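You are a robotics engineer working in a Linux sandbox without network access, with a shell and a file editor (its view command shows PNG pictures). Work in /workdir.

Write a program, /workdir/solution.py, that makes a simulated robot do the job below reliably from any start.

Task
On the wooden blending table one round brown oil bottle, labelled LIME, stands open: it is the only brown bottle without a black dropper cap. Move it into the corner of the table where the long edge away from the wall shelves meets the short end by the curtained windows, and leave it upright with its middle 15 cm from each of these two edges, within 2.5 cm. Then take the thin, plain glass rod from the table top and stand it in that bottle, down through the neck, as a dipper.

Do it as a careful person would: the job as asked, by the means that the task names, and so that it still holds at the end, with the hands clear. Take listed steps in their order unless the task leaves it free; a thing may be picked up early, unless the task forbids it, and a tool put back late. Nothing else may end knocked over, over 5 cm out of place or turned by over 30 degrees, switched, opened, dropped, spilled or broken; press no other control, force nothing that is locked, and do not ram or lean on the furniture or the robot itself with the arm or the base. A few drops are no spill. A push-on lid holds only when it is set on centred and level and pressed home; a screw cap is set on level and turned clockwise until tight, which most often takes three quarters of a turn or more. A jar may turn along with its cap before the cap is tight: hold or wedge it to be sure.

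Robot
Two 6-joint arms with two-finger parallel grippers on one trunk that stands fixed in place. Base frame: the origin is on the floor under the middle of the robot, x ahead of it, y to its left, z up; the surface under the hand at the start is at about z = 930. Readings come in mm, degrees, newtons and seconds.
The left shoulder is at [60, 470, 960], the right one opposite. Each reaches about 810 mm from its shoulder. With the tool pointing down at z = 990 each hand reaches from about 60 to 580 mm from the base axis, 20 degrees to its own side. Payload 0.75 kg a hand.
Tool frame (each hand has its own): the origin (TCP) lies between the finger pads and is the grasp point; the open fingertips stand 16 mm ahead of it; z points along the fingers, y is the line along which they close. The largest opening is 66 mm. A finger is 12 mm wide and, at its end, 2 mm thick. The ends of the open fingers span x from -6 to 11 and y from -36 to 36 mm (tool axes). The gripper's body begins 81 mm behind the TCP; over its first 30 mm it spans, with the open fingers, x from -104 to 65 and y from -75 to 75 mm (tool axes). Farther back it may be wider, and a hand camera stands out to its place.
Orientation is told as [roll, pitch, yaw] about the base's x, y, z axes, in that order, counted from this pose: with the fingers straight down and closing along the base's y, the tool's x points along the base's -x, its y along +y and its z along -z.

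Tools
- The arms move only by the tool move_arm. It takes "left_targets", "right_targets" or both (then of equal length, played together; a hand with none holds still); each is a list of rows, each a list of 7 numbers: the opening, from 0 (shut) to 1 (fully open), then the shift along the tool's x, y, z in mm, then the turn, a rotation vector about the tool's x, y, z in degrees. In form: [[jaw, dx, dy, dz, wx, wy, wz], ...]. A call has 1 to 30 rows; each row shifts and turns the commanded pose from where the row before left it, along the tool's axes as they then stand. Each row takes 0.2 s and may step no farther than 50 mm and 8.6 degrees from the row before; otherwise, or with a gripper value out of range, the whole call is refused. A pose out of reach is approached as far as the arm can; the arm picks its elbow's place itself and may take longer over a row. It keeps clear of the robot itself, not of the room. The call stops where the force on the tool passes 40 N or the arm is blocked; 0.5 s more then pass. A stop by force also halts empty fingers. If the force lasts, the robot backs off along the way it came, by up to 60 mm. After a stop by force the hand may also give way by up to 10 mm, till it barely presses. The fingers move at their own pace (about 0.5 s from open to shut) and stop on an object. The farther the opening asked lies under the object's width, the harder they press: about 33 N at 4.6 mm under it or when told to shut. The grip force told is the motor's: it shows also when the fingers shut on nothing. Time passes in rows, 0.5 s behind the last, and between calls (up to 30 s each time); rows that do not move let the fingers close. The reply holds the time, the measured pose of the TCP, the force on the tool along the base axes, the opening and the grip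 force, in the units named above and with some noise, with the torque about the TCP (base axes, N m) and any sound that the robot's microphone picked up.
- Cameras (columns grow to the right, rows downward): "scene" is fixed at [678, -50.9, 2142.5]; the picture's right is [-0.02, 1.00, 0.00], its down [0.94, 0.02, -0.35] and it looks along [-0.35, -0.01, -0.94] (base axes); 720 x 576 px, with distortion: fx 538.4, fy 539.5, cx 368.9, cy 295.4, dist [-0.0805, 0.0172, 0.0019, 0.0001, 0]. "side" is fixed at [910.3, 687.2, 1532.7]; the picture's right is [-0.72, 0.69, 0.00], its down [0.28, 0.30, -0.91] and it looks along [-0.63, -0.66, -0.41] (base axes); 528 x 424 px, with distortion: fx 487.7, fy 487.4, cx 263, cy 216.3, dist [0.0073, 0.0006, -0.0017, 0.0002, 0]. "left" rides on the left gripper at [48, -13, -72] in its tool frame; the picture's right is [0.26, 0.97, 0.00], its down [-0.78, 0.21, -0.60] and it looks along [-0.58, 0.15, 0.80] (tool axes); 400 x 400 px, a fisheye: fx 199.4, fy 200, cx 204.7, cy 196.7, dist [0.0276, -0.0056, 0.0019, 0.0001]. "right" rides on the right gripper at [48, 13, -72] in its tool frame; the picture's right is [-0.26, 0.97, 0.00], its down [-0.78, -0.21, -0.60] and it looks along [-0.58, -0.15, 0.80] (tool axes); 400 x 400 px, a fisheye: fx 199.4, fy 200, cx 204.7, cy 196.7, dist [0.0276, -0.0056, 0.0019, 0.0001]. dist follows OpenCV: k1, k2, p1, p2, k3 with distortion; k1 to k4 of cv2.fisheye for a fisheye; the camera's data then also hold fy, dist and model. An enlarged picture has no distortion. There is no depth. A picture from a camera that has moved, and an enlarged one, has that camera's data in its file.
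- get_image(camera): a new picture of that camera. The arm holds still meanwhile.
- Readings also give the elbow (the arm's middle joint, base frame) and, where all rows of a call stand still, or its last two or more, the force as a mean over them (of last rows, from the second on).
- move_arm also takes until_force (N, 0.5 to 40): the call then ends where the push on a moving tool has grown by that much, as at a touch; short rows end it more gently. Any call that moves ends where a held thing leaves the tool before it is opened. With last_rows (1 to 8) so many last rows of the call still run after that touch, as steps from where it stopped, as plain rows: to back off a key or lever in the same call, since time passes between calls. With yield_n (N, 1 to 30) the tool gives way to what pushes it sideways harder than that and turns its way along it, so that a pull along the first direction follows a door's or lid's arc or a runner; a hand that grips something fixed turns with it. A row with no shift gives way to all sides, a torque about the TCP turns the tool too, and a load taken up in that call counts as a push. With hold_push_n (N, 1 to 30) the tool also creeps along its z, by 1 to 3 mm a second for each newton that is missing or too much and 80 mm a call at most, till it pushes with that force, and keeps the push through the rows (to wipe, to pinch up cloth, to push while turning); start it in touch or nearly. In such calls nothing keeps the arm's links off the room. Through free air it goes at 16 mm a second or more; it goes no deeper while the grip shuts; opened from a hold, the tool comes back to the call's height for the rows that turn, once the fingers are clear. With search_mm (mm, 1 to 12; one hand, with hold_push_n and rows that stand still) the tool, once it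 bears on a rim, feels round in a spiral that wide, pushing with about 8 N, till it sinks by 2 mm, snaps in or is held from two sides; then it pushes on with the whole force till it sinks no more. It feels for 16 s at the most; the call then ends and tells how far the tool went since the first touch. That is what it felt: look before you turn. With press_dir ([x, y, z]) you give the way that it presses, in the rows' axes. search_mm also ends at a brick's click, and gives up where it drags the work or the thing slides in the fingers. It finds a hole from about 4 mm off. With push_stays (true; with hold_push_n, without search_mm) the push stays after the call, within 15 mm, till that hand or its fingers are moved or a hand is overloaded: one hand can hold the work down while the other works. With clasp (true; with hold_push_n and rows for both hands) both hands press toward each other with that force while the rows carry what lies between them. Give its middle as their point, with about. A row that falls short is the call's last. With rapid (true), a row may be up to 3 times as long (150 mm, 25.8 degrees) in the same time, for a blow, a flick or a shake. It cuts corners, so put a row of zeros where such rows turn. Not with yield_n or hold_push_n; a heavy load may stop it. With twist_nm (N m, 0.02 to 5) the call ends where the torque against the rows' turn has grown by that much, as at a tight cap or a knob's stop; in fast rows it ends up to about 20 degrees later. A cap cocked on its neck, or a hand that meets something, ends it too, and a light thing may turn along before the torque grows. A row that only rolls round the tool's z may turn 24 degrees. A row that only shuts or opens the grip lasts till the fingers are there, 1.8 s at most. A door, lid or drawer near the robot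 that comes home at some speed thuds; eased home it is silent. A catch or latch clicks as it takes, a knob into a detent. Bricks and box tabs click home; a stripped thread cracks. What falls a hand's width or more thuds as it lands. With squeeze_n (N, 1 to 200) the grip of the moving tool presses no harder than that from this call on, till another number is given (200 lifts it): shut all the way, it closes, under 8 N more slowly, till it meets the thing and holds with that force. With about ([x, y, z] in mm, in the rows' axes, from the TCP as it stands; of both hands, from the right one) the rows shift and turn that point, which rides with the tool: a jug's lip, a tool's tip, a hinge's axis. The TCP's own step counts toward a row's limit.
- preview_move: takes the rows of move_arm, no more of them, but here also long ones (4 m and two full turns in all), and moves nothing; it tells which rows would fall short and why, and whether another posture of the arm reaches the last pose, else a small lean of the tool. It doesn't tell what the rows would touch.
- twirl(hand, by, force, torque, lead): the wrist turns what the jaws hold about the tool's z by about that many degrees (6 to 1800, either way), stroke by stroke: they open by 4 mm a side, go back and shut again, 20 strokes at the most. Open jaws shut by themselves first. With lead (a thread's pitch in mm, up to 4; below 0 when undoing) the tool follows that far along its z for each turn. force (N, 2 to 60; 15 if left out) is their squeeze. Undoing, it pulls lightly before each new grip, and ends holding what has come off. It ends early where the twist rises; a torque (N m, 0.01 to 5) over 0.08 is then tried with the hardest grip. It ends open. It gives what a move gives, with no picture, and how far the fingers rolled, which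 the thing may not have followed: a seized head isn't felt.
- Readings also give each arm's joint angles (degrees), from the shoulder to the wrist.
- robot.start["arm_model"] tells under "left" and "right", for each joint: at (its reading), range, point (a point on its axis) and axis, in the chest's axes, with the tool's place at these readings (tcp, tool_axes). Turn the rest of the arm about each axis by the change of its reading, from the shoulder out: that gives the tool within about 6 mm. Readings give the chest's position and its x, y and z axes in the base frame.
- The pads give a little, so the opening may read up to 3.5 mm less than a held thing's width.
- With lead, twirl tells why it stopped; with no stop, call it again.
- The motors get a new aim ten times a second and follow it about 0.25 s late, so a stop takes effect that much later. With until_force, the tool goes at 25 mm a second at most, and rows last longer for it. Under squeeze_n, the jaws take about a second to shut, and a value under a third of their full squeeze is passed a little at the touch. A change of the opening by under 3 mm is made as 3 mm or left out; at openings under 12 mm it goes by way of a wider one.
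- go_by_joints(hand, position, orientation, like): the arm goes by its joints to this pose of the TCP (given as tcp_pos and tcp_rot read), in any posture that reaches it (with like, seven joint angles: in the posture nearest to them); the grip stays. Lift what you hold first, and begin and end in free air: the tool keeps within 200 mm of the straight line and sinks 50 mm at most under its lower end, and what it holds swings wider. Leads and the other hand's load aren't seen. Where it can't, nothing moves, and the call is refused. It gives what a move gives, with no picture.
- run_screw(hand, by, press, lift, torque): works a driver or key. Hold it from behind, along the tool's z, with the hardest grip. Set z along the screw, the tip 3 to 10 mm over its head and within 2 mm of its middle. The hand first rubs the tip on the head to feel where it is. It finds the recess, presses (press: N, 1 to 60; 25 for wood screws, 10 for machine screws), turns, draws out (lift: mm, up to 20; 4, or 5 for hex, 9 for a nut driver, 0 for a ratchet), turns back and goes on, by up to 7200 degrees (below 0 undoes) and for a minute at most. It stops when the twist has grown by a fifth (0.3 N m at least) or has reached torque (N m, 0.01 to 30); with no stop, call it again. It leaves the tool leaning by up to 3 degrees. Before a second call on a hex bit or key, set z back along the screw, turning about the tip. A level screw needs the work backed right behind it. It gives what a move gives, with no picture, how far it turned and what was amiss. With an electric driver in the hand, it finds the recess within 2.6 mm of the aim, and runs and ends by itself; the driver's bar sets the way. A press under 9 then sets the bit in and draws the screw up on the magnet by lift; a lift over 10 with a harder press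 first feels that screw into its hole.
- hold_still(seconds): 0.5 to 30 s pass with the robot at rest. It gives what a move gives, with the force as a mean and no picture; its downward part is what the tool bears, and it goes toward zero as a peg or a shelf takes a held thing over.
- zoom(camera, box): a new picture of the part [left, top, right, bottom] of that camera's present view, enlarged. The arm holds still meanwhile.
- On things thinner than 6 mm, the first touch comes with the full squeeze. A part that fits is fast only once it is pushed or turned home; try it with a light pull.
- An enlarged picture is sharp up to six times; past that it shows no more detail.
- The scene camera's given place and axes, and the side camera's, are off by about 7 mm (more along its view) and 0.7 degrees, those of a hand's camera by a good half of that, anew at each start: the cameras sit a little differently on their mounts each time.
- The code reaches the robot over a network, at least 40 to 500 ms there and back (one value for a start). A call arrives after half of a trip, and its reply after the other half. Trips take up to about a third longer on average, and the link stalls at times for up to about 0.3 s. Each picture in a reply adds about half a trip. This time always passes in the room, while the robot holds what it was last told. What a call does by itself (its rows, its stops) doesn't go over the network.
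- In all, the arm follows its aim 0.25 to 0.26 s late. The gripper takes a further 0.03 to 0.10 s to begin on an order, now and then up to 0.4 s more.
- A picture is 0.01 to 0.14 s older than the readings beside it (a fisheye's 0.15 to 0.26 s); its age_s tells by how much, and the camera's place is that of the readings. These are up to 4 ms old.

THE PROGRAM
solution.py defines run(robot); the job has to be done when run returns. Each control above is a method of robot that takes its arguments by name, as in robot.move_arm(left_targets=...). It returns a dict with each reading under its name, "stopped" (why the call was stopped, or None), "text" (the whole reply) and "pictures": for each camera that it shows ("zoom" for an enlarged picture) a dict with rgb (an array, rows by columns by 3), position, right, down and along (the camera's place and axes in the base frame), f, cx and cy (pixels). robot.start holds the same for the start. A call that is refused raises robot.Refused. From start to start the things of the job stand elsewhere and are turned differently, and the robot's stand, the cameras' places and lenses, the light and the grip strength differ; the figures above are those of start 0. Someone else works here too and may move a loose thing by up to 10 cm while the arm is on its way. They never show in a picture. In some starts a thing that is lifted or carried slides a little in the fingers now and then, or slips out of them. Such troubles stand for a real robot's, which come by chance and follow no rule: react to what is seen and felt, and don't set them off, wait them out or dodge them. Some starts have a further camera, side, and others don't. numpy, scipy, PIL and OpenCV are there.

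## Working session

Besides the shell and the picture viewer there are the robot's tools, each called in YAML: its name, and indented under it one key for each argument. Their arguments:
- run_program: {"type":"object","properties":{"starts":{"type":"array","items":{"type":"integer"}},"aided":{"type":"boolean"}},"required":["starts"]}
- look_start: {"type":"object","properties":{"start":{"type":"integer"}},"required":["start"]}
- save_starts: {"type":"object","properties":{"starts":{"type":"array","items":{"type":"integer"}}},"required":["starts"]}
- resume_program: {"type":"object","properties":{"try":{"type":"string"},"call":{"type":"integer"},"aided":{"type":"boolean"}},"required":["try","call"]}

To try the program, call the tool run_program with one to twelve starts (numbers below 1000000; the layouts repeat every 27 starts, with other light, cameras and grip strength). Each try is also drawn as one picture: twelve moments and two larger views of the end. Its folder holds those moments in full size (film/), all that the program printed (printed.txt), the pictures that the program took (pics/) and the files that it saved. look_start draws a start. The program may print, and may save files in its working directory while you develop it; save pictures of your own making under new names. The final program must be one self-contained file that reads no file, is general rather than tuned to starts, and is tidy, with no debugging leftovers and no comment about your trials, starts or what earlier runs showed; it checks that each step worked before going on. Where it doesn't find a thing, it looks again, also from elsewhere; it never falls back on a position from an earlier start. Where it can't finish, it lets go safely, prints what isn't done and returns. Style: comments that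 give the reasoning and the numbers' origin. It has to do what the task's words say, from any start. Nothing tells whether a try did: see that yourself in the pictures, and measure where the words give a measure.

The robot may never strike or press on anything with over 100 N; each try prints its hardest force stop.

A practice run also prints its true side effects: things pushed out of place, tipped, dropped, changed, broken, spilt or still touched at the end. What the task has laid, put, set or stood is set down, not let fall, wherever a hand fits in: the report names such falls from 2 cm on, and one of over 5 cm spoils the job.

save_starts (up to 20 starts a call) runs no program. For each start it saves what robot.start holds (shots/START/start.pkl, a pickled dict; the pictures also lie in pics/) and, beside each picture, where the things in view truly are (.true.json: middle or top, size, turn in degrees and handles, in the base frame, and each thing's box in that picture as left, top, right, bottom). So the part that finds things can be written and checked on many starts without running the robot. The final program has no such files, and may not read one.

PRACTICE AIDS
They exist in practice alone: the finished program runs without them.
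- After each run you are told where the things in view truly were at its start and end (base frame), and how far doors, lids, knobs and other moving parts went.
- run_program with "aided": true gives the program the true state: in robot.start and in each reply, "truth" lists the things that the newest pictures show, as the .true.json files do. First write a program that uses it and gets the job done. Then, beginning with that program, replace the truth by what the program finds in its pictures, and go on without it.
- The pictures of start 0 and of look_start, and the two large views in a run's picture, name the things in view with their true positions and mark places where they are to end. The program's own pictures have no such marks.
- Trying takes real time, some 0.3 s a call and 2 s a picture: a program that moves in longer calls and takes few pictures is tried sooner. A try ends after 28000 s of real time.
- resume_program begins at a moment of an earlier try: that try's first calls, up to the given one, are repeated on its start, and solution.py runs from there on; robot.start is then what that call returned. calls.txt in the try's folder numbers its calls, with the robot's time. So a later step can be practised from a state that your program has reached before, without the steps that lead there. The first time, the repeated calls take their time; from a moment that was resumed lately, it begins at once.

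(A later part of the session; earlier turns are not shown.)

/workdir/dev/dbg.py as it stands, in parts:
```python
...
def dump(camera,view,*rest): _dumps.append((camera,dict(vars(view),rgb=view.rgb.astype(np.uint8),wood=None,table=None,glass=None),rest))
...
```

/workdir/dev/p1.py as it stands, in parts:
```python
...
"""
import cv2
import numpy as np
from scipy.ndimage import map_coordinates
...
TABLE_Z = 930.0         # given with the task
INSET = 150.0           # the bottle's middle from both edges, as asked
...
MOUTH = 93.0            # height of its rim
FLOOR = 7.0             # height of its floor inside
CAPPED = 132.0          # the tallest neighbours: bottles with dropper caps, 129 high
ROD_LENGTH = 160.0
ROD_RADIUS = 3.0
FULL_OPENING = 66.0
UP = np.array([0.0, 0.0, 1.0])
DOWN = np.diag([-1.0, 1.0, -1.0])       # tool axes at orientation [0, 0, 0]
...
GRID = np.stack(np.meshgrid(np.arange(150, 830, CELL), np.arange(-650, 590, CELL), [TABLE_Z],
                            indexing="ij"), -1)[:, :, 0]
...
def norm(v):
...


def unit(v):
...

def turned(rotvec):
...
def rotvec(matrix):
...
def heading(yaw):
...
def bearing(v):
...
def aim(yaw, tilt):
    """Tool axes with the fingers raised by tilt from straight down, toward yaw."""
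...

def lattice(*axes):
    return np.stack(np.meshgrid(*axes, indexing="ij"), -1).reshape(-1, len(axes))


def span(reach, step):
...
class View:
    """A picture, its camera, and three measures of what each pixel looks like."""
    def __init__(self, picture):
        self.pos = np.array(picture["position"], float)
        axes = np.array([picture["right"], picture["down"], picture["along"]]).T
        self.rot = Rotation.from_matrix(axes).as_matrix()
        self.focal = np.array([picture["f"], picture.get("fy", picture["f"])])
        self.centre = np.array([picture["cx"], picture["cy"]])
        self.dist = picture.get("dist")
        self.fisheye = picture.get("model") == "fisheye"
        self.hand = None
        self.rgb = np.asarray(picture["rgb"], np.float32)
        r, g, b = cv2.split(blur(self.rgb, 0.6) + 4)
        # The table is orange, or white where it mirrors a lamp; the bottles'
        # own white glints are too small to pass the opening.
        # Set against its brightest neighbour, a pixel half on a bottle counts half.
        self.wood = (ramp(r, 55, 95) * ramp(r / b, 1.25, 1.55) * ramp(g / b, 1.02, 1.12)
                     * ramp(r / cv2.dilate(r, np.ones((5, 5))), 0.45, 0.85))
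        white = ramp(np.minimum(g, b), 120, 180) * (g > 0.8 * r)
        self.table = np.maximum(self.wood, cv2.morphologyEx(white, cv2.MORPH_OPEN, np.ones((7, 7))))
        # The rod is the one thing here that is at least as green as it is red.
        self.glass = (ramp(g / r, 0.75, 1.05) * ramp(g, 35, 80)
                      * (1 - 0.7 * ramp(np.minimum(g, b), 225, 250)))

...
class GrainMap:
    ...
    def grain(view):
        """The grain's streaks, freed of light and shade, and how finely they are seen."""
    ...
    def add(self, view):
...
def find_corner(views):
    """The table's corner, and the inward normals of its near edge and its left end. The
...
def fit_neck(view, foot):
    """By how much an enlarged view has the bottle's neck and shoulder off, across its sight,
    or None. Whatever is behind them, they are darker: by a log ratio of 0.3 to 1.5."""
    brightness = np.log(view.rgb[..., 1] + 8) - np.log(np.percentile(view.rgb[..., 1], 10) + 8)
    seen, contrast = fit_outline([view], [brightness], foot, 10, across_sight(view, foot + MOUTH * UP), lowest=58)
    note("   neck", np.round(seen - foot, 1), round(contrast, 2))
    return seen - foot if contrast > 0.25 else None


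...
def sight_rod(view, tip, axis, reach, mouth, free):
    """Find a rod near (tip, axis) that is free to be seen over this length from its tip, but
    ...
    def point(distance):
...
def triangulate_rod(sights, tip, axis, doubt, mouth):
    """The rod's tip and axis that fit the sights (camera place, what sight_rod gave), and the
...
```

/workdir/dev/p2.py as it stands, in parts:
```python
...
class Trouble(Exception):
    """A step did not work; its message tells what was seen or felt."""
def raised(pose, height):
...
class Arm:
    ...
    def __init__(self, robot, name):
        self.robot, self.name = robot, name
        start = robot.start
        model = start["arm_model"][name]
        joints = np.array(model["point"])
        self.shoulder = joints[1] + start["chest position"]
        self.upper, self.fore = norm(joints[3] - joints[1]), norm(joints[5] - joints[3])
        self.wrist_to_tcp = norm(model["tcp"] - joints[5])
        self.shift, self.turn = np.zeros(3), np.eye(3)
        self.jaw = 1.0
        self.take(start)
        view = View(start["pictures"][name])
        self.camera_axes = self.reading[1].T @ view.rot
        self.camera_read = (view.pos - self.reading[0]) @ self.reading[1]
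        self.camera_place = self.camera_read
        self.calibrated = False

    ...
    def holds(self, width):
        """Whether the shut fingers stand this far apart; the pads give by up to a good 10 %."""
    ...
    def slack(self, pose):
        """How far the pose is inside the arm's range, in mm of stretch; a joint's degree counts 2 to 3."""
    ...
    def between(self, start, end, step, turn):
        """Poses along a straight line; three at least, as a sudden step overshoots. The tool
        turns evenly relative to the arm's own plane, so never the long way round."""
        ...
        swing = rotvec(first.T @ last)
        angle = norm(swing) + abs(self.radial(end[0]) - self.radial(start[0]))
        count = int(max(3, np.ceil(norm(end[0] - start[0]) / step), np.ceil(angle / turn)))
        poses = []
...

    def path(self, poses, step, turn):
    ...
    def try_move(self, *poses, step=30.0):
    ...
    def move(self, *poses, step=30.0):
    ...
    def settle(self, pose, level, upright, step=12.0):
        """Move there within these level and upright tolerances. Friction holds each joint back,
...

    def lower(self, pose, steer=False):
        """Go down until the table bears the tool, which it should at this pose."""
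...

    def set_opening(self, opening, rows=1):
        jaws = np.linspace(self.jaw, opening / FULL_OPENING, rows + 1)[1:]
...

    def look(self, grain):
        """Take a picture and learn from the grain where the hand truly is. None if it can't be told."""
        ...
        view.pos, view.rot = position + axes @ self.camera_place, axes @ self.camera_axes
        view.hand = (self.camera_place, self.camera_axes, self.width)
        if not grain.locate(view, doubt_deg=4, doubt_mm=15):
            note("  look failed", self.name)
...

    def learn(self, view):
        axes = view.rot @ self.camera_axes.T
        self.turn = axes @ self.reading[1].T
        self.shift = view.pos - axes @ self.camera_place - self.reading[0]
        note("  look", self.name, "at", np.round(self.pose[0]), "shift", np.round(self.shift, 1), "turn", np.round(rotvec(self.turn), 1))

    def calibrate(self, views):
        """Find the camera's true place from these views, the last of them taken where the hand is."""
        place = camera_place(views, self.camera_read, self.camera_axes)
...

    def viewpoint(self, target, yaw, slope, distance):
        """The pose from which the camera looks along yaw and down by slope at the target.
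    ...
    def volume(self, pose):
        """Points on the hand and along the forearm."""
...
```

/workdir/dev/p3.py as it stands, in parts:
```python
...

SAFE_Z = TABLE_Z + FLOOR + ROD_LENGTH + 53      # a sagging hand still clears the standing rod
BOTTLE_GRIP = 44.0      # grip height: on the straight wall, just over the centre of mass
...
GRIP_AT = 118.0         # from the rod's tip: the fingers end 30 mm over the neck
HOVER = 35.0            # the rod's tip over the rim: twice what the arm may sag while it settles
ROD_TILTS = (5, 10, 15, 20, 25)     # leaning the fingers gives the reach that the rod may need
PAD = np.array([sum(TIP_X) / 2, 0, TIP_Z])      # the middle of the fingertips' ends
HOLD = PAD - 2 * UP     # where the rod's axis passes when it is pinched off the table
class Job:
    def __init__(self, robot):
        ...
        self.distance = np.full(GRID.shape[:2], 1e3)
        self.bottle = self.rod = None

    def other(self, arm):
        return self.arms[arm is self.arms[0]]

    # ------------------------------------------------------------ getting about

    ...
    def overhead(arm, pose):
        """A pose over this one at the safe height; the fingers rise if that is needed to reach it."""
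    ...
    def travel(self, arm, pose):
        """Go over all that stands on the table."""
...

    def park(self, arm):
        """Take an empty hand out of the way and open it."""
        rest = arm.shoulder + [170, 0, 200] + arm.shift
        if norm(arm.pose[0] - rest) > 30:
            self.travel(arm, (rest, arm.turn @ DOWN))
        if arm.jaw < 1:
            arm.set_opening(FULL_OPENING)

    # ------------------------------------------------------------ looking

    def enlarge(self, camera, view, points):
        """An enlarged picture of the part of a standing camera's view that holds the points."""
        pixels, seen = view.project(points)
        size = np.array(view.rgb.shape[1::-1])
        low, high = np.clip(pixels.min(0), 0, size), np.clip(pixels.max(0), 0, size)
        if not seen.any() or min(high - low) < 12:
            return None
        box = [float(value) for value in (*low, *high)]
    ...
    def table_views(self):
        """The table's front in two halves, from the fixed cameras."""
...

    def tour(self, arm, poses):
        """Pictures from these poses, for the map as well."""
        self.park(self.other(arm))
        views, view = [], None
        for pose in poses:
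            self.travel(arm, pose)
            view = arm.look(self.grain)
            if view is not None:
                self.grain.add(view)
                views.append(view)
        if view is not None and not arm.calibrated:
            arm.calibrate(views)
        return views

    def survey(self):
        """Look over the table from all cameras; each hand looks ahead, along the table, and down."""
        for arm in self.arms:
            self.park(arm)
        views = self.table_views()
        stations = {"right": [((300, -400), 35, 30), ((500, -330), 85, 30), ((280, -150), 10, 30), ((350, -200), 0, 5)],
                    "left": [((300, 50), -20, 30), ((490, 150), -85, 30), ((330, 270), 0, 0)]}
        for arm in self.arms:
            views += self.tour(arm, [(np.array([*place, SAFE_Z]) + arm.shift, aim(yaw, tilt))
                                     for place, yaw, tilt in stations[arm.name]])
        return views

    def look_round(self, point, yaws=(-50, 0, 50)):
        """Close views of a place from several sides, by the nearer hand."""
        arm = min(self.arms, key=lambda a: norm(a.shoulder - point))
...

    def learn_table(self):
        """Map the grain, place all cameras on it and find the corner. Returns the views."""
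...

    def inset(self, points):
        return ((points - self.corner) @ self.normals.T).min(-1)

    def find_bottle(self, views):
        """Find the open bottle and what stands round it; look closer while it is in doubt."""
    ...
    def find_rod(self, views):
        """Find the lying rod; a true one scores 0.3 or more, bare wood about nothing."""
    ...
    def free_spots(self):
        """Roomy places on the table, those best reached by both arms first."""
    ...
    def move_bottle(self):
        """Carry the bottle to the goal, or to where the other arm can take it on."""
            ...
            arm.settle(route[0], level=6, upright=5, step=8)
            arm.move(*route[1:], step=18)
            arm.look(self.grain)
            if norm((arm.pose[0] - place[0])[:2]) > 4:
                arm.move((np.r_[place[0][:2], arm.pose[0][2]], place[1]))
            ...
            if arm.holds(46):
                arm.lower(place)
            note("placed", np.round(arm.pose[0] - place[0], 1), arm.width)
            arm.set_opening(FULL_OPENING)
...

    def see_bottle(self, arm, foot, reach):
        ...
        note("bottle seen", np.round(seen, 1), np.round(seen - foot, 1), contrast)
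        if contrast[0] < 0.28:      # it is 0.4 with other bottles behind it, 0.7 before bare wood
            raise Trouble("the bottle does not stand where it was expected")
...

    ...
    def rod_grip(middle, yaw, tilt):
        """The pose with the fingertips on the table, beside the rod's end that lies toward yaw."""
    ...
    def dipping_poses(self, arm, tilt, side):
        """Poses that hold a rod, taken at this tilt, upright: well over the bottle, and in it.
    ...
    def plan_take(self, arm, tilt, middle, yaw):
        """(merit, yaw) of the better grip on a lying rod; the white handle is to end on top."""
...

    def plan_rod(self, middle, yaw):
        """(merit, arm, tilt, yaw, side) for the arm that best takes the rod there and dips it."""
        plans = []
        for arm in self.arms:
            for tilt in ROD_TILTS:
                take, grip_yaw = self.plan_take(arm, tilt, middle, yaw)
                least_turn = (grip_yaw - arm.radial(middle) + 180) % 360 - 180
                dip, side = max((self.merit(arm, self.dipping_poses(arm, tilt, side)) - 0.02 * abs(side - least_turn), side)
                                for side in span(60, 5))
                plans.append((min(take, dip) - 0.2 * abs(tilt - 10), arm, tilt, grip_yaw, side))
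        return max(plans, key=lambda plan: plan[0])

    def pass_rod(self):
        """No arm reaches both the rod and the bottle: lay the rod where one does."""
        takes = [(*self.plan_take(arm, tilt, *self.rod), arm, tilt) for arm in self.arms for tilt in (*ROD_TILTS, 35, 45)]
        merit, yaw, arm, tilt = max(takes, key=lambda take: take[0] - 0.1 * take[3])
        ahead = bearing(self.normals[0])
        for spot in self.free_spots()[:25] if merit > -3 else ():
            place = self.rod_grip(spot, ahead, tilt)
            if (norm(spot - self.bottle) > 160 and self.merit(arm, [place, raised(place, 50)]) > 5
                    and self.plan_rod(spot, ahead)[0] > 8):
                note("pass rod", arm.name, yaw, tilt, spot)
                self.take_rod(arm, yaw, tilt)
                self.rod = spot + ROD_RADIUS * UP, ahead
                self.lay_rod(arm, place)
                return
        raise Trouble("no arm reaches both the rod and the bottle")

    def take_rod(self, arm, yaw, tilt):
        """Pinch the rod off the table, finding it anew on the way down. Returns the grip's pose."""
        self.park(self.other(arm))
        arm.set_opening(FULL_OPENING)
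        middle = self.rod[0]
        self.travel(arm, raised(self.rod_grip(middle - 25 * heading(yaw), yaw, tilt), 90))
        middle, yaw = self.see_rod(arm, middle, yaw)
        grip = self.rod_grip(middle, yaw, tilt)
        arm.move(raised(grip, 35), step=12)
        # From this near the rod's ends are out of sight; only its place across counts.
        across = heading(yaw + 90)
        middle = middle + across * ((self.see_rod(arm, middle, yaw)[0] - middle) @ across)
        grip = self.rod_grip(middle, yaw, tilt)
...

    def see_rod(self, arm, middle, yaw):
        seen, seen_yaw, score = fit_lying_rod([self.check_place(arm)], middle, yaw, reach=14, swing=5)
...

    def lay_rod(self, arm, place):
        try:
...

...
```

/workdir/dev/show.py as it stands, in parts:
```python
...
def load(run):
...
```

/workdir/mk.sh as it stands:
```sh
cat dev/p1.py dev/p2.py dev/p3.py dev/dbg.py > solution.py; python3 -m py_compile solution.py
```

```bash
cd /workdir && tail -25 runs/013_start17/log.txt | cut -c1-200; grep -h "bottle seen" runs/01[23]*/log.txt | cut -c1-120; cat dev/load.py | head -40; cat dev/t10.py | head -50
```

```text
    self.park(self.other(arm))
    ~~~~~~~~~^^^^^^^^^^^^^^^^^
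  File "solution.py", line 779, in park
    self.travel(arm, (rest, arm.turn @ DOWN))
    ~~~~~~~~~~~^^^^^^^^^^^^^^^^^^^^^^^^^^^^^^
  File "solution.py", line 773, in travel
    arm.move(self.overhead(arm, arm.pose), self.overhead(arm, pose), pose, step=40)
    ~~~~~~~~^^^^^^^^^^^^^^^^^^^^^^^^^^^^^^^^^^^^^^^^^^^^^^^^^^^^^^^^^^^^^^^^^^^^^^^
  File "solution.py", line 644, in move
    stopped = self.try_move(*poses, step=step)
  File "solution.py", line 641, in try_move
    return self.send([[self.jaw, *((b[0] - a[0]) @ a[1]), *rotvec(a[1].T @ b[1])] for a, b in zip(path, path[1:])])
           ~~~~~~~~~^^^^^^^^^^^^^^^^^^^^^^^^^^^^^^^^^^^^^^^^^^^^^^^^^^^^^^^^^^^^^^^^^^^^^^^^^^^^^^^^^^^^^^^^^^^^^^^
  File "solution.py", line 633, in send
    reply = self.robot.move_arm(**{self.name + "_targets": targets})
  File "solution.py", line 1323, in g
    r=f(**kw); _t[0]=r.get('t',_t[0]); _t[1]+=1
           ~~~~~~~~~~~~^^
Refused: row 20 steps farther than a row can; nothing moved

 108.1 #63 real 169
  71.4 #34 bottle seen [485.6 -28.4 930. ] [ 2.4 -1.6  0. ] [0.5]
  74.7 #37 bottle seen [486.  -28.4 930. ] [0.4 0.  0. ] [0.43]
 102.3 #59 bottle seen [387.6 170.1 930. ] [-2.4  1.6  0. ] [0.71]
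  68.4 #34 bottle seen [472.  -25.6 930. ] [ 2.4 -0.8  0. ] [0.57]
  71.5 #37 bottle seen [472.4 -26.4 930. ] [ 0.4 -0.8  0. ] [0.44]
 101.3 #60 bottle seen [392.3 157.  930. ] [ 4.  -3.6  0. ] [0.65]
  81.6 #35 bottle seen [ 488.  -134.4  930. ] [2.8 1.2 0. ] [0.59]
  85.2 #38 bottle seen [ 488.4 -136.   930. ] [ 0.4 -1.6  0. ] [0.5]
 124.1 #64 bottle seen [370.3  56.7 930. ] [3.2 5.2 0. ] [0.63]
  73.2 #35 bottle seen [ 498.  -171.6  930. ] [ 0.4 -2.4  0. ] [0.48]
  76.2 #38 bottle seen [ 498.8 -172.   930. ] [ 0.8 -0.4  0. ] [0.4]
 108.1 #63 bottle seen [330.4  14.4 930. ] [0.4 4.4 0. ] [0.68]
  70.0 #34 bottle seen [564.   14.8 930. ] [ 2.  -0.8  0. ] [0.46]
  73.3 #37 bottle seen [564.4  14.4 930. ] [ 0.4 -0.4  0. ] [0.47]
 104.6 #61 bottle seen [446.5 189.  930. ] [0.  3.6 0. ] [0.67]
  70.6 #34 bottle seen [416.4 -47.2 930. ] [1.2 0.  0. ] [0.72]
  73.9 #37 bottle seen [416.4 -47.2 930. ] [0. 0. 0.] [0.71]
 104.2 #60 bottle seen [379.1 141.8 930. ] [ 4.8 -0.8  0. ] [0.78]
  91.4 #35 bottle seen [ 560. -156.  930.] [2. 0. 0.] [0.63]
  95.7 #38 bottle seen [ 559.6 -156.   930. ] [-0.4  0.   0. ] [0.61]
 136.0 #62 bottle seen [454.4  13.6 930. ] [4.4 3.6 0. ] [0.81]
 150.0 #66 bottle seen [454.4  12.4 930. ] [ 0.  -1.2  0. ] [0.65]
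 154.4 #69 bottle seen [455.6  12.  930. ] [ 1.2 -0.4  0. ] [0.64]
 194.2 #93 bottle seen [492.1 128.5 930. ] [ 2.4 -1.6  0. ] [0.71]
  76.6 #34 bottle seen [456.4  30.4 930. ] [ 0.4 -0.4  0. ] [0.8]
  80.2 #37 bottle seen [456.4  30.  930. ] [ 0.  -0.4  0. ] [0.83]
 109.0 #57 bottle seen [434.7 283.3 930. ] [ 1.2 -5.6  0. ] [0.87]
import json,glob,cv2,numpy as np,os
def load(run):
    out=[]
    for f in sorted(glob.glob(f'runs/{run}/pics/*.png')):
        p=json.load(open(f[:-3]+'json')); p['rgb']=cv2.imread(f)[...,::-1].copy(); out.append((os.path.basename(f)[:-4],p))
    return out
def truth(s):
    T={}
    for f in glob.glob(f'shots/{s%27}/pics/*.true.json'):
        for t in json.load(open(f))['things']: T[(t['name'],tuple(t.get('centre',t.get('top'))))]=t
    caps=[k[1] for k in T if k[0]=='dropper cap']
    rod=[k[1] for k in T if k[0]=='glass rod'][0]
    B=[k[1] for k,t in T.items() if k[0]=='dropper bottle' and t['size'][2]<100 and not any(abs(c[0]-k[1][0])+abs(c[1]-k[1][1])<5 for c in caps)][0]
    return dict(rod=np.array(rod),bottle=np.array(B),corner=np.array([rod[0]-100,rod[1]+450]))
# offline: reach table for all layouts
import sys,pickle,json,numpy as np
src=''.join(open(f'dev/p{i}.py').read() for i in (1,2,3)); exec(src)
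np.set_printoptions(suppress=True,precision=1,linewidth=200)
class R: pass
corners={0:(240,300),2:(290,250),4:(340,300),9:(290,450),10:(240,250),11:(240,350),16:(240,200),20:(290,350)}
for L,c in corners.items():
    r=R(); r.start=pickle.load(open(f'shots/{L}/start.pkl','rb'))
    j=Job(r); j.corner=np.array([*c,930.]); j.normals=np.array([[1,0,0],[0,-1,0.]]); j.bottle=j.corner+[150,-150,0]
    m,arm,tilt,yaw,side=j.plan_rod(j.corner+[100,-450,3],0)
    dips=j.dipping_poses(arm,tilt,side)
    arm.reading=j.rod_grip(j.corner+[100,-450,3],yaw,tilt)
    short = raised(dips[0], 30)[0] - 70 * heading(arm.radial(j.bottle)), dips[0][1]
    path=arm.path([arm.pose,j.overhead(arm,arm.pose),*j.turning_poses(arm,side),short,*dips],25,5.5)
    print(L,round(m,1),arm.name,yaw,tilt,side,'path slack',round(min(map(arm.slack,path)),1),len(path),np.round(list(j.watch_poses(j.other(arm),arm,dips))))

    if L in (0,9,20): print(np.round([arm.slack(p) for p in path]))
```

```bash
cd /workdir && for s in 0 2 3 4 9 16 17 20; do echo "== $s"; sed -n '/carry/,/placed/p' runs/013_start$s/log.txt | grep -v lower | cut -c1-130 | tr -s ' ' | sed -n '/gripped/,$p' | head -12; grep -h "look" <(sed -n '/carry/,/gripped/p' runs/013_start$s/log.txt) | head -2 | cut -c1-130| tr -s ' '; done
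```

```text
== 0
 78.0 #41 gripped 41.6 [ 1.7 0.2 -0.2]
 79.2 #42 settle left [ 0.7 0.9 -14.1] [ 0.9 0.5 -0. ] [-6.2 10.8 -5.2]
 80.3 #43 settle left [ 0.3 0.9 -11.5] [1.2 0.7 0.1] [ 2.5 -3.8 -5.3]
 81.5 #44 settle left [ 0.3 -0.9 -4.7] [ 0.6 0.4 -0.2] [ 4.8 -8.8 -6.8]
 85.5 #47 look left at [391. 159. 998.] shift [ 3. 14.3 3.7] turn [-2.5 0.1 1. ]
 96.3 #56 placed [ 4.4 -0.9 -0.6] 41.6
 68.4 #34 look left at [ 418. -8. 1091.] shift [ 1.3 14. 4.3] turn [-2.1 0.8 1.4]
 71.5 #37 look left at [ 440. -17. 1040.] shift [ 0.9 12.5 4.4] turn [-2. 0.9 1.4]
== 2
== 3
 80.2 #41 gripped 41.9 [-1. -1.3 -1.3]
 81.4 #42 settle left [ -1.7 0.9 -10.7] [ 0.8 0.6 -0.1] [-14.5 18.8 -7.5]
 82.6 #43 settle left [-0.2 -0.5 -3. ] [ 0.4 0.3 -0.1] [-13.5 17.6 -8.1]
 86.5 #46 look left at [377. 140. 984.] shift [-10.7 -0.2 -1. ] turn [ 0.5 1. -0.2]
 98.9 #56 placed [ 4. -1.2 -2.9] 41.5
 70.6 #34 look left at [ 391. -20. 1091.] shift [-10.5 -1.5 1. ] turn [0.9 1. 0.5]
 73.9 #37 look left at [ 404. -35. 1046.] shift [-11. -2.3 -0.2] turn [0.8 0.9 0.3]
== 4
 103.9 #42 gripped 41.7 [0.5 0.3 0.3]
 105.4 #43 settle right [ -0.6 -0.1 -15.5] [-0.7 0.8 0.4] [-3.8 -3.2 -4.2]
 106.9 #44 settle right [ 0.8 -1.6 -8.9] [-1. 1.1 -0.3] [ -3.1 -3.8 -10. ]
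 108.5 #45 settle right [ 1.7 0.8 -0.6] [0. 0.2 0.1] [16.4 12.3 -2.2]
 113.2 #48 look right at [ 451. 12. 1010.] shift [ 3.4 -12.8 -1.3] turn [-0.9 -1.6 1. ]
 129.6 #58 placed [2. 3.3 0.6] 41.6
 136.0 #62 carry left merit 23.6 tilt 45 -34.179363860392094 -53.3602743383323 [454.4 13.6 930. ] to [489.7 130.1 930. ]
 150.0 #66 look left at [ 411. 36. 1091.] shift [ -0.6 -13.8 -0. ] turn [ 0. -1.1 -1. ]
 150.0 #66 bottle seen [454.4 12.4 930. ] [ 0. -1.2 0. ] [0.65]
 154.4 #69 look left at [ 432. 27. 1043.] shift [ -0.3 -14.4 0.5] turn [ 0.1 -1.1 -1. ]
 154.4 #69 bottle seen [455.6 12. 930. ] [ 1.2 -0.4 0. ] [0.64]
 156.8 #70 settle left [-0.3 -0.7 -0.4] [0.1 0. 0. ] [-1.1 -0.3 5.5]
 91.4 #35 look right at [ 512. -173. 1092.] shift [ 0.4 -12.5 -2.2] turn [-1.6 -0.4 1.4]
 95.7 #38 look right at [ 537. -162. 1044.] shift [ 0.5 -12.9 -1.6] turn [-1.6 -0.4 1.3]
== 9
 87.1 #41 gripped 44.4 [ 1.4 -0.2 -2.1]
 88.4 #42 settle left [-0.6 1.4 -8.3] [ 0.6 0.7 -0.1] [-13. 13.2 -7.4]
 89.7 #43 settle left [ 0.3 1.1 -4.2] [ 0.7 0.4 -0.1] [-6.8 7.8 -4. ]
 94.6 #46 look left at [437. 285. 987.] shift [-2.1 -3.8 -1.2] turn [0.6 1.9 1.2]
 104.3 #53 placed [ 1.3 -3.3 -1. ] 44.0
 76.6 #34 look left at [ 439. 48. 1097.] shift [-0.7 -2.6 -1.5] turn [1.4 0.9 2.5]
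 80.2 #37 look left at [ 449. 39. 1046.] shift [-0.8 -3.7 -1.8] turn [1.6 0.9 2.3]
== 16
 92.2 #42 gripped 41.8 [ 1.1 0.2 -0.1]
 93.5 #43 settle right [ -0.3 -0.4 -17. ] [-1.5 1.2 0.2] [ 0.7 -0.2 -7.7]
 94.8 #44 settle right [-0.3 0. -5.8] [-0.4 0.5 0.1] [ 0.8 -0.2 -9.8]
 96.0 #45 settle right [ 0.1 -0.1 0.7] [ 0.1 0. -0. ] [ 1.9 2.4 -9.8]
 102.6 #48 look right at [ 376. 51. 1016.] shift [-9.9 3.7 4.3] turn [ 1.8 -0.9 -1.4]
 118.7 #60 placed [ 2.8 3.5 -0.9] 41.8
 81.6 #35 look right at [ 432. -145. 1085.] shift [-19.8 8.8 -4.6] turn [-0.2 0.8 -0.3]
 85.2 #38 look right at [ 458. -140. 1038.] shift [-19. 5.4 -3.6] turn [-0. 0.8 -0.4]
== 17
 82.4 #42 gripped 42.9 [ 0.4 0.6 -1.9]
 83.5 #43 settle right [ -2.9 -1.4 -14.7] [-1. 1.4 -0.1] [-9.8 -6.8 -7.3]
 84.7 #44 settle right [-0.2 0.6 -8.2] [-0.5 0.8 -0.2] [-0.8 -1.3 -7.1]
 85.9 #45 settle right [ 0.2 0.9 -3.9] [-0.2 0.5 -0.1] [ 5.9 4.4 -7.2]
 90.6 #48 look right at [ 335. 10. 1008.] shift [-18. 0.2 1.7] turn [-1.1 -3.6 2.2]
 103.7 #59 placed [ 1.6 4.7 -2. ] 42.9
 108.1 #63 carry left merit 24.6 tilt 35 -59.33485914816472 -41.90626257138601 [330.4 14.4 930. ] to [370.8 191.3 930. ]
 108.1 #63 Traceback (most recent call last):
 File "solution.py", line 1334, in run
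 try: _run(_Spy(robot))
 ~~~~^^^^^^^^^^^^^
 File "solution.py", line 1306, in run
 73.2 #35 look right at [ 467. -193. 1089.] shift [-18.7 -1. 2.2] turn [-2.6 -2.3 2. ]
 76.2 #38 look right at [ 480. -181. 1045.] shift [-18.6 -1.4 1.3] turn [-2.5 -2.2 2.2]
== 20
 80.1 #41 gripped 41.2 [ 1.9 -1.4 1.8]
 81.3 #42 settle left [ 1. 0.5 -14.3] [ 0.4 0.5 -0.3] [-5.5 7.9 -5.2]
 82.5 #43 settle left [ -0.2 1.7 -13.6] [1.2 1.1 0.1] [-4.2 5.7 -9.8]
 83.7 #44 settle left [-0.1 -0.7 -6.8] [0.7 0.8 0.1] [ 1. -4.1 -8.8]
 84.9 #45 settle left [ 1.8 -0.9 4.9] [-0.4 -0.8 0.3] [ 15. -17.3 -3.1]
 89.1 #48 look left at [ 449. 187. 1000.] shift [13.2 5. -7. ] turn [-1.2 1.8 2.9]
 100.3 #57 placed [2.7 1.8 0.9] 41.2
 70.0 #34 look left at [ 515. 53. 1089.] shift [11.2 1.1 -6.1] turn [-1.5 2.5 1.3]
 73.3 #37 look left at [ 537. 30. 1033.] shift [12.3 1.9 -5.3] turn [-1.3 2.5 1.8]
```

```bash
cd /workdir && cp -r dev dev_bak1 && python3 - <<'EOF'
import re
p=open('dev/p1.py').read()
p=p.replace("FLOOR = 7.0 ","FLOOR = 4.0 ")
p=p.replace("""    return seen - foot if contrast > 0.25 else None
""","""    return seen - foot if contrast > 0.25 and norm(seen - foot) < 11 else None
""")
p=p.replace("        self.hand = None\n","        self.hand = self.reading = None     # of a hand's camera: its fingers, its arm's reading\n")
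open('dev/p1.py','w').write(p)

p=open('dev/p2.py').read()
p=p.replace("""        self.jaw = 1.0
        self.take(start)
""","""        self.jaw = 1.0
        self.way = []       # the poses by which it has come near the bottle
        self.take(start)
""")
p=p.replace("""        angle = norm(swing) + abs(self.radial(end[0]) - self.radial(start[0]))
""","""        # That plane swings fastest where the line passes nearest to the shoulder.
        radials = [self.radial(point) for point in np.linspace(start[0], end[0], 11)]
        angle = norm(swing) + 10 * abs(np.diff(radials)).max()
""")
a=p.index("    def lower(self"); b=p.index("    def set_opening")
p=p[:a]+'''    def lower(self, pose, past=9.0, steer=True, firm=25.0):
        """Go down in short steps, at most this far past the pose; steering, each also takes out
        the level error. True if something bears the tool, which a force over firm shows anywhere."""
        stalled = 0
        while (above := self.pose[0][2] - pose[0][2]) > -past:
            step = np.clip(above, 4, 7)
            stopped = self.try_move(raised(pose, above - step) if steer and above > 2 else raised(self.pose, -step))
            stalled = (stalled + step) * (self.pose[0][2] > pose[0][2] + above - 0.2 * step)
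            note("  lower", np.round(self.pose[0] - pose[0], 1), round(stalled), self.force)
            # Friction alone holds the tool for up to 45 mm of the way, and reads as up to 7 N.
            # So within the table's doubt of 7 mm, 10 mm without sinking and 10 N are a touch.
            if stopped or stalled >= 50 or (stalled >= 10 and self.force[2] > (10 if above < 7 else firm)):
                # Take most of the press off, or the hand would spring as it opens.
                self.try_move(raised(self.pose, min(stalled, 12) / 2))
                return True
        return False

    def back_out(self):
        """Go back the way it came; straight up first, in case it holds the rod in the neck."""
        if self.way:
            position, axes = self.pose
            nearest = np.argmin([norm(p - position) + 3 * norm(rotvec(a.T @ axes)) for p, a in self.way])
            self.move(raised(self.pose, max(0, self.way[nearest][0][2] - position[2])), *self.way[nearest::-1], step=20)
            self.way = []

'''+p[b:]
p=p.replace("""        view.hand = (self.camera_place, self.camera_axes, self.width)
""","""        view.hand, view.reading = (self.camera_place, self.camera_axes, self.width), self.reading
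""")
p=p.replace("""        self.turn = axes @ self.reading[1].T
        self.shift = view.pos - axes @ self.camera_place - self.reading[0]
""","""        self.turn = axes @ view.reading[1].T
        self.shift = view.pos - axes @ self.camera_place - view.reading[0]
""")
p=p.replace('''"""Find the camera's true place from these views, the last of them taken where the hand is."""''','''"""Find the camera's true place on the hand from these views."""''')
open('dev/p2.py','w').write(p)

p=open('dev/p3.py').read()
p=p.replace("ROD_LENGTH + 53 ","ROD_LENGTH + 56 ")
p=p.replace("""        self.bottle = self.rod = None

""","""        self.bottle = self.rod = None
        self.surveys = 0
        self.holder = self.rod_place = None     # who took the rod, and the pose that lays it down
        self.watch = None       # kept once the rod has been let go in the bottle

""",1)
a=p.index("    def park(self"); b=p.index("    # ------------------------------------------------------------ looking")
p=p[:a]+'''    def park(self, arm):
        """Take a hand out of the way and open it; a rod that it still holds is laid down first."""
        arm.back_out()
        if arm.holds(2 * ROD_RADIUS):
            self.lay_rod(arm)
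        rest = arm.shoulder + [170, 0, 200] + arm.shift
        if norm(arm.pose[0] - rest) > 30:
            self.travel(arm, (rest, arm.turn @ DOWN))
        if arm.jaw < 1:
            arm.set_opening(FULL_OPENING)

    def rest(self):
        """Park both hands; the rod's hand last, as the other may be in its way."""
        for arm in sorted(self.arms, key=lambda arm: arm is self.holder):
            self.park(arm)

'''+p[b:]
a=p.index("    def tour(self"); b=p.index("    def look_round")
p=p[:a]+'''    def tour(self, arm, poses):
        """Pictures from these poses, for the map as well."""
        self.park(self.other(arm))
        views = []
        for pose in poses:
            self.travel(arm, pose)
            view = arm.look(self.grain)
            if view is not None:
                self.grain.add(view)
                views.append(view)
        if len(views) > 1 and not arm.calibrated:
            arm.calibrate(views)
        return views

    def survey(self):
        """Look over the table from all cameras; each hand looks ahead, along the table, and down.
        A further survey looks from a little to one side."""
        views = self.table_views()
        stations = {"right": [((300, -400), 35, 30), ((500, -330), 85, 30), ((280, -150), 10, 30), ((350, -200), 0, 5)],
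                    "left": [((300, 50), -20, 30), ((490, 150), -85, 30), ((360, 210), 0, 0)]}
        aside = (0, 1, -1)[self.surveys % 3]
        self.surveys += 1
        for arm in self.arms:
            views += self.tour(arm, [(np.array([x, y - 25 * aside, SAFE_Z]) + arm.shift, aim(yaw + 10 * aside, tilt))
                                     for (x, y), yaw, tilt in stations[arm.name]])
        return views

'''+p[b:]
a=p.index("    def learn_table"); b=p.index("    def inset")
p=p[:a]+'''    def map_table(self):
        """Map the grain as the scene camera sees it, and place the side camera on that map."""
        pictures = self.robot.start["pictures"]
        self.fixed["scene"] = View(pictures["scene"])
        for view in [self.fixed["scene"], *self.table_views()]:
            self.grain.add(view)
        if "side" in pictures:
            side = View(pictures["side"])
            if self.grain.locate(side, doubt_deg=1, doubt_mm=15):
                self.fixed["side"] = side

    def find_goal(self, views):
        found = find_corner(views)
        if found is None:
            raise Trouble("the table's corner was not made out")
        self.corner, self.normals = found
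        self.goal = self.corner + np.linalg.lstsq(self.normals, [INSET, INSET])[0]
        self.on_table = self.inset(GRID) > 5
        note("corner", np.round(self.corner, 1), np.round([bearing(n) for n in self.normals], 1))

'''+p[b:]
p=p.replace("""            arm.move(*route[1:], step=18)
            arm.look(self.grain)
""","""            # Short moves, each from the readings, keep friction from lifting or dragging it.
            for pose in arm.path(route, step=20, turn=8)[1:]:
                arm.move(pose)
                note("  carry", np.round(arm.pose[0] - pose[0], 1))
            arm.look(self.grain)
""")
p=p.replace("                arm.lower(place)\n","                arm.lower(place, steer=False)\n")
p=p.replace("if contrast[0] < 0.28:      #","if contrast < 0.28:     #")
a=p.index("    def plan_rod"); b=p.index("    def see_rod")
p=p[:a]+'''    def plan_rod(self, middle, yaw):
        """(merit, arm, tilt, yaw) for the arm that best takes the rod there and dips it."""
        plans = []
        for arm in self.arms:
            for tilt in ROD_TILTS:
                take, grip_yaw = self.plan_take(arm, tilt, middle, yaw)
                dip = max(self.merit(arm, self.dipping_poses(arm, tilt, side)) for side in SIDES)
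                plans.append((min(take, dip) - 0.2 * abs(tilt - 10), arm, tilt, grip_yaw))
        return max(plans, key=lambda plan: plan[0])

    def plan_dip(self, arm, tilt):
        """(merit, side, watch): the side that suits the arm and leaves the other hand views
        of the neck that lie far apart; 70 degrees are enough."""
        plans = []
        for side in SIDES:
            poses = self.dipping_poses(arm, tilt, side)
            watch = Watch(self, arm, poses)
            merit, spread = self.merit(arm, poses), np.ptp(list(watch.stations) or [0])
            plans.append((merit + 0.3 * min(spread, 70) * (merit > 0) - 0.02 * abs(side), side, watch))
        return max(plans, key=lambda plan: plan[0])

    def pass_rod(self):
        """No arm reaches both the rod and the bottle: lay the rod where one does."""
        takes = [(*self.plan_take(arm, tilt, *self.rod), arm, tilt) for arm in self.arms for tilt in (*ROD_TILTS, 35, 45)]
        merit, yaw, arm, tilt = max(takes, key=lambda take: take[0] - 0.1 * take[3])
        ahead = bearing(self.normals[0])
        for spot in self.free_spots()[:25] if merit > -3 else ():
            place = self.rod_grip(spot, ahead, tilt)
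            if (norm(spot - self.bottle) > 160 and self.merit(arm, [place, raised(place, 50)]) > 5
                    and self.plan_rod(spot, ahead)[0] > 8):
                note("pass rod", arm.name, yaw, tilt, spot)
                self.take_rod(arm, yaw, tilt)
                self.rod, self.rod_place = (spot + ROD_RADIUS * UP, ahead), place
                self.lay_rod(arm)
                return
        raise Trouble("no arm reaches both the rod and the bottle")

    def take_rod(self, arm, yaw, tilt):
        """Pinch the rod off the table, finding it anew on the way down."""
        self.park(self.other(arm))
        arm.set_opening(FULL_OPENING)
        middle = self.rod[0]
        self.travel(arm, raised(self.rod_grip(middle - 25 * heading(yaw), yaw, tilt), 90))
        middle, yaw = self.see_rod(arm, middle, yaw)
        arm.move(raised(self.rod_grip(middle, yaw, tilt), 35), step=12)
        # From this near the rod's ends are out of sight; only its place across counts.
        across = heading(yaw + 90)
        middle = middle + across * ((self.see_rod(arm, middle, yaw)[0] - middle) @ across)
        grip = self.rod_grip(middle, yaw, tilt)
        arm.set_opening(26)
        arm.settle(raised(grip, 22), level=2, upright=12)
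        arm.lower(grip)
        self.holder, self.rod_place = arm, grip
        arm.set_opening(0)
        note("gripped", arm.width, np.round(arm.pose[0] - grip[0], 1), arm.reply[arm.name + "_grip_force"])
        arm.settle(raised(grip, 25), level=8, upright=12, step=8)
        if not arm.holds(2 * ROD_RADIUS):
            raise Trouble(f"the fingers closed to {arm.width} mm, not on the rod")

'''+p[b:]
p=p.replace("""PAD = np.array""","""SIDES = span(60, 10)    # how far the dipping hand may point aside of its arm's plane
PAD = np.array""",1)
a=p.index("    def lay_rod")
p=p[:a]+'''    def lay_rod(self, arm):
        self.travel(arm, raised(self.rod_place, 50))
        arm.look(self.grain)
        arm.lower(self.rod_place)
        arm.set_opening(26)
        arm.move(raised(arm.pose, 60), step=10)

    # ------------------------------------------------------------ dipping it

    def stand_rod(self):
        """Take the rod, turn it upright and stand it in the bottle."""
        if self.plan_rod(*self.rod)[0] < -3:
            self.pass_rod()
        merit, arm, tilt, yaw = self.plan_rod(*self.rod)
        _, side, watch = self.plan_dip(arm, tilt)
        note("rod plan", merit, arm.name, yaw, tilt, side, np.round(list(watch.stations)))
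        self.take_rod(arm, yaw, tilt)
        grip = self.rod_place
        axis = heading(bearing(grip[1][:, 2])) @ grip[1]
        over, _ = self.dipping_poses(arm, tilt, side)
        # The hand turns level where the hanging rod clears all bottles. Bent 30 degrees
        # aside, the wrist goes round its straight position, which it cannot cross.
        radial = arm.radial(grip[0])
        turning = np.r_[arm.shoulder[:2], TABLE_Z + CAPPED + GRIP_AT + 30] + 500 * heading(radial)
        arm.way = [self.overhead(arm, grip),
                   *((turning, arm.turn @ aim(radial + np.copysign(30, side), tilt)) for tilt in (45, 95)),
                   (over[0] + 30 * UP - 70 * heading(arm.radial(self.bottle)), over[1]), over]
        arm.move(*arm.way, step=25)
        note("upright", arm.width, arm.reply[arm.name + "_joint angles"])
        self.feed_rod(arm, watch, (HOLD - GRIP_AT * axis, axis))
        arm.set_opening(50)
        self.watch = watch
        position, axes = arm.pose
        arm.way[-1] = position - 70 * heading(bearing(axes[:, 2])), axes
        arm.move(arm.way[-1], step=12)

    def feed_rod(self, arm, watch, rod):
        """Bring the rod, given as its tip and axis in the tool frame, down to the bottle's floor."""
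        def pose_for(height):
            axes = arm.pose[1]
            axes = turned(np.degrees(np.cross(axes @ rod[1], UP))) @ axes
            return self.bottle + height * UP - axes @ rod[0], axes

        def off_centre():
            position, axes = arm.pose
            return miss_at(self.bottle + MOUTH * UP, position + axes @ rod[0], axes @ rod[1])

        def descend(height):
            """True if the rod met something on the way."""
            note("  descend to", height)
            return arm.lower(pose_for(height), past=-2, firm=14)

        rod = watch.measure(rod, doubt=14)
        for _ in range(4):
            arm.settle(pose_for(MOUTH + HOVER - 5), level=2, upright=14)
            rod = watch.measure(rod, doubt=5)
            if not descend(MOUTH + 10):
                rod = watch.measure(rod, doubt=3)
                # The neck leaves 4.5 mm all round; keep 2 for the errors still to come.
                if off_centre() < 2.5:
                    break
        else:
            raise Trouble("the rod's tip could not be brought over the neck")
        for height in (MOUTH - 20, MOUTH - 55):
            if descend(height):
                raise Trouble("the rod met the bottle on its way down")
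            rod = watch.measure(rod, doubt=2.5)
            if off_centre() > 5.5:
                raise Trouble("the rod has missed the neck")
        descend(FLOOR)

    # ------------------------------------------------------------ all of it

    def is_at_goal(self):
        """Of the 25 mm allowed, the other half is for the errors of the corner and the pictures."""
        return self.bottle is not None and norm(self.bottle - self.goal) < 12

    def work(self):
        """Look at everything afresh, and do what is still to be done."""
        if not self.fixed:
            self.map_table()
        views = self.survey()
        if not all(arm.calibrated for arm in self.arms):
            raise Trouble("a hand's camera did not make out the fingertips")
        if self.goal is None:
            self.find_goal(views)
        self.find_bottle(views)
        self.find_rod(views)
        self.watch = None
        for _ in range(3):
            if not self.is_at_goal():
                self.move_bottle()
        if not self.is_at_goal():
            raise Trouble("the bottle is not in the corner")
        self.stand_rod()

    def is_done(self):
        """Clear the hands away; then look whether the rod stands in the bottle, if it may."""
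        self.rest()
        done = self.watch is not None and self.watch.rod_stands()
        self.rest()
        return done


class Watch:
    """The cameras' watch on the rod that one hand holds over the bottle. The free hand looks
    from stations round the bottle, known by the yaw of their view."""

    def __init__(self, job, holder, poses):
        self.job, self.holder, self.arm = job, holder, job.other(holder)
        self.mouth = job.bottle + MOUTH * UP
        self.station = self.view = None
        self.stations = {}
        taken = np.vstack([holder.volume(pose) for pose in poses])
        for yaw in self.arm.radial(job.bottle) + span(60, 10):
            facing = 50 < (yaw - bearing(poses[0][1][:, 2])) % 360 < 310
            for slope, distance in ((38, 270), (35, 310), (28, 380), (24, 440)):
                pose = self.arm.viewpoint(self.mouth + 25 * UP, yaw, slope, distance)
                points = self.arm.volume(pose)
                # The curtains hang about 250 mm past the table's end.
                along, inward = ((points - job.corner) @ job.normals.T).T
                if (facing and self.arm.slack(pose) > 0 and norm(points[:, None] - taken).min() > 60
                        and (inward[along > 50] > -190).all()):
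                    self.stations[yaw] = pose
                    break

    def poses_between(self, first, last):
        yaws = sorted(yaw for yaw in self.stations if min(first, last) <= yaw <= max(first, last))
        return [self.stations[yaw] for yaw in (yaws if first <= last else yaws[::-1])]

    def go(self, yaw):
        """Go round the bottle from station to station, which keeps clear of the other hand, and look."""
        entry = min(self.stations, key=lambda a: abs(a - self.arm.radial(self.mouth)))
        if not self.arm.way:
            self.job.travel(self.arm, self.stations[entry])
            self.station = entry
        self.arm.way = self.poses_between(entry, yaw)
        self.arm.move(*self.poses_between(self.station, yaw))
        self.station, self.view = yaw, self.arm.look(self.job.grain)

    def sight(self, camera, view, tip, axis, reach, free):
        """One camera's sight of the rod, corrected by where that picture has the bottle's neck."""
        close = view and self.job.enlarge(camera, view, self.mouth + lattice([-35, 35], [-35, 35], [-30, 110]))
        offset = close and fit_neck(close, self.job.bottle)
        if offset is None:
            note("  sight", camera, "no neck None")
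            return []
        close.pos = close.pos - offset
        found = sight_rod(close, tip, axis, reach, self.mouth, free)
        note("  sight", camera, None if found is None else (round(float(found[3]), 2), found[2] is not None))
        dump(camera, close, tip, axis, reach, self.mouth, found, free)
        return [(close.pos, found)] if found else []

    def locate(self, tip, axis, doubt, free):
        """The rod's tip and axis, if it is seen from two sides at least; else None. The free hand
        looks from where it is, then across the direction that is known least, till that is good to 1 mm."""
        sights, unused = [], set(self.stations)
        for name, view in self.job.fixed.items():
            if unit(view.pos - self.mouth)[2] < 0.9:        # from overhead a rod is too short
                sights += self.sight(name, view, tip, axis, 2 * doubt, free)
        for looks in range(5):
            seen_tip, seen_axis, spread, worst = triangulate_rod(sights, tip, axis, doubt, self.mouth)
            variances, directions = np.linalg.eigh(spread)
            note("  rod", np.round(seen_tip - self.job.bottle, 1), np.round(seen_axis, 3), "was", np.round(tip - self.job.bottle, 1), "sd", np.round(np.sqrt(np.diag(spread)), 2), "worst", round(worst, 1))
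            if variances[1] < 1 or looks == 4 or not unused:
                break
            if not (self.arm.way and self.station in unused):
                self.go(min(unused, key=lambda yaw: abs(heading(yaw)[:2] @ directions[:, 1])))
            unused.remove(self.station)
            sights += self.sight(self.arm.name, self.view, tip, axis, 2 * doubt, free)
        return (seen_tip, seen_axis) if len(sights) > 1 and variances[1] < 1.8 ** 2 else None

    def measure(self, rod, doubt):
        """The held rod's tip and axis in the tool frame, as the cameras show them."""
        position, axes = self.holder.pose
        found = self.locate(position + axes @ rod[0], axes @ rod[1], doubt, free=GRIP_AT - 12)
        if found is None:
            raise Trouble("the rod and the bottle's neck were not seen from two sides")
        return (found[0] - position) @ axes, found[1] @ axes

    def rod_stands(self):
        """Whether the rod rises out of the neck, in which it may lean by up to 15 degrees."""
        found = self.locate(self.job.bottle + FLOOR * UP, UP, doubt=12, free=ROD_LENGTH - 22)
        note("STANDING", found and round(miss_at(self.mouth, *found), 1))
        return found is not None and miss_at(self.mouth, *found) < 8


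def run(robot):
    job = Job(robot)
    for _ in range(8):
        try:
            if not job.is_done():
                job.work()
                if not job.is_done():
                    raise Trouble("the rod is not seen standing in the bottle")
            return
        except Exception as trouble:    # whatever it was, the next round starts with clear hands
            note("TROUBLE", trouble, "" if isinstance(trouble, Trouble) else traceback.format_exc())
            print("Trouble:", trouble)
    with suppress(Trouble, robot.Refused):
        job.rest()
    print("Not done: standing the rod in the bottle" + ("." if job.is_at_goal() else ", and moving the bottle into the corner."))
'''
open('dev/p3.py','w').write(p)

p=open('dev/p1.py').read()
p=p.replace('''import cv2
import numpy''','''from contextlib import suppress

import cv2
import numpy''',1)
p=p.replace('''def lattice(*axes):''','''def miss_at(point, start, direction):
    """How far a line passes beside the point, at that point's height."""
    return norm(start + direction * (point[2] - start[2]) / direction[2] - point)


def lattice(*axes):''',1)
open('dev/p1.py','w').write(p)
EOF
sh mk.sh && cat > dev/t12.py <<'EOF'
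# offline: plans for all corner types
import sys,pickle,json,time,numpy as np
src=''.join(open(f'dev/p{i}.py').read() for i in (1,2,3)); exec(src)
def note(*a): pass
np.set_printoptions(suppress=True,precision=1,linewidth=200)
class R: pass
corners={0:(240,300),2:(290,250),4:(340,300),9:(290,450),10:(240,250),11:(240,350),16:(240,200),20:(290,350)}
for L,c in corners.items():
    r=R(); r.start=pickle.load(open(f'shots/{L}/start.pkl','rb'))
    j=Job(r); j.corner=np.array([*c,930.]); j.normals=np.array([[1,0,0],[0,-1,0.]]); j.bottle=j.corner+[150,-150,0]
    t=time.time()
    m,arm,tilt,yaw=j.plan_rod(j.corner+[100,-450,3],0)
    mm,side,w=j.plan_dip(arm,tilt)
    print(L,round(m,1),arm.name,yaw,tilt,side,round(j.merit(arm,j.dipping_poses(arm,tilt,side)),1),np.round(list(w.stations)),round(time.time()-t,1))
stations = {"right": [((300, -400), 35, 30), ((500, -330), 85, 30), ((280, -150), 10, 30), ((350, -200), 0, 5)],
            "left": [((300, 50), -20, 30), ((490, 150), -85, 30), ((360, 210), 0, 0)]}
for arm in j.arms:
    for aside in (0,1,-1):
        print(arm.name,aside,[round(arm.slack((np.array([x,y-25*aside,SAFE_Z]),aim(yaw+10*aside,tilt)))) for (x,y),yaw,tilt in stations[arm.name]])
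EOF
python3 dev/t12.py
```

```text
0 25.0 right 0 10 -20.0 25 [-104.  -94.  -84.  -74.  -64.  -54.  -44.  -34.  -24.  -14.] 0.6
2 25.0 right 0 10 -20.0 25 [-94. -84. -74. -64. -54. -44. -34. -24. -14.] 0.7
4 14.5 right 0 15 -10.0 15.5 [-87. -77. -67. -57. -47. -37. -27. -17.  -7.] 0.5
9 1.9 left 0 25 -40.0 25 [44. 54. 64. 74. 84.] 0.3
10 25.0 right 0 10 -20.0 25 [-108.  -98.  -88.  -78.  -68.  -58.  -48.  -38.  -28.  -18.] 0.7
11 17.6 right 0 15 -10.0 18.6 [-99. -89. -79. -69. -59. -49. -39. -29. -19.  -9.   1.] 0.7
16 25.0 right 0 10 -20.0 25 [-102.  -92.  -82.  -72.  -62.  -52.  -42.  -32.  -22.] 0.6
20 2.3 right 0 15 -10.0 3.3 [-95. -85. -75. -65. -55. -45. -35. -25. -15.  -5.] 0.7
right 0 [69, 29, 102, 39]
right 1 [81, 16, 119, 45]
right -1 [69, 39, 79, 31]
left 0 [44, -4, 24]
left 1 [15, -3, 19]
left -1 [70, -8, 29]
```

```bash
cd /workdir && python3 - <<'EOF'
p=open('dev/p3.py').read()
p=p.replace("((490, 150), -85, 30)","((480, 130), -75, 30)")
open('dev/p3.py','w').write(p)
p=open('dev/t12.py').read()
p=p.replace("((490, 150), -85, 30)","((480, 130), -75, 30)")
open('dev/t12.py','w').write(p)
EOF
sh mk.sh; python3 dev/t12.py | tail -3
cat > brief.py <<'EOF'
import sys,glob,re
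pre=sys.argv[1] if len(sys.argv)>1 else sorted(glob.glob('runs/*'))[-1].split('/')[1][:3]
def vec(l,key): return [float(x) for x in re.search(key+r' \[(.*?)\]',l)[1].split()]
for d in sorted(glob.glob(f'runs/{pre}_*'),key=lambda d:int(d.split('start')[1])):
    try: L=open(d+'/log.txt').read().splitlines()
    except: print(d,'no log'); continue
    print('==',d[5:],' '.join(L[-1].split()),'side' if any('sight side' in l for l in L) else 'NOSIDE')
    for l in L:
        if re.search(r'TROUBLE|!!|>>|failed|pass rod|Error|camera .* None',l): print('  ',re.sub(r'(\.\d)\d+',r'\1',l.strip())[:170])
    w=[float(l.split('worst')[1]) for l in L if 'worst' in l]
    cz=[vec(l,'  carry')[2] for l in L if '  carry [' in l]
    lat=[];on=False
    for l in L:
        if 'descend to' in l: on=float(l.split()[-1])<100
        elif 'rod plan' in l or 'TROUBLE' in l: on=False
        elif on and 'lower' in l: v=vec(l,'lower'); lat.append(round((v[0]**2+v[1]**2)**.5,1)); last=l
    tips=[round(vec(a,'  rod')[2]-vec(a,'was')[2]) for a,b in zip(L,L[1:]) if '  rod [' in a and not re.search('sight|neck|look',b)]
    print('   ',' '.join(l.split()[3][0]+l.split()[5] for l in L if re.search(r'#\d+ carry',l)),'cz',(min(cz),max(cz)) if cz else None,'worst',max(w,default=None),'none',sum('sight' in l and 'None' in l for l in L),'/',sum(' sight ' in l for l in L),'lat',max(lat,default=None),'dz',tips,'end',' '.join(last.split('lower')[1].split()) if lat else None,[l.split()[-1] for l in L if 'STANDING' in l])
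EOF
```

```text
left 0 [44, 5, 24]
left 1 [15, 2, 19]
left -1 [70, 5, 29]
```

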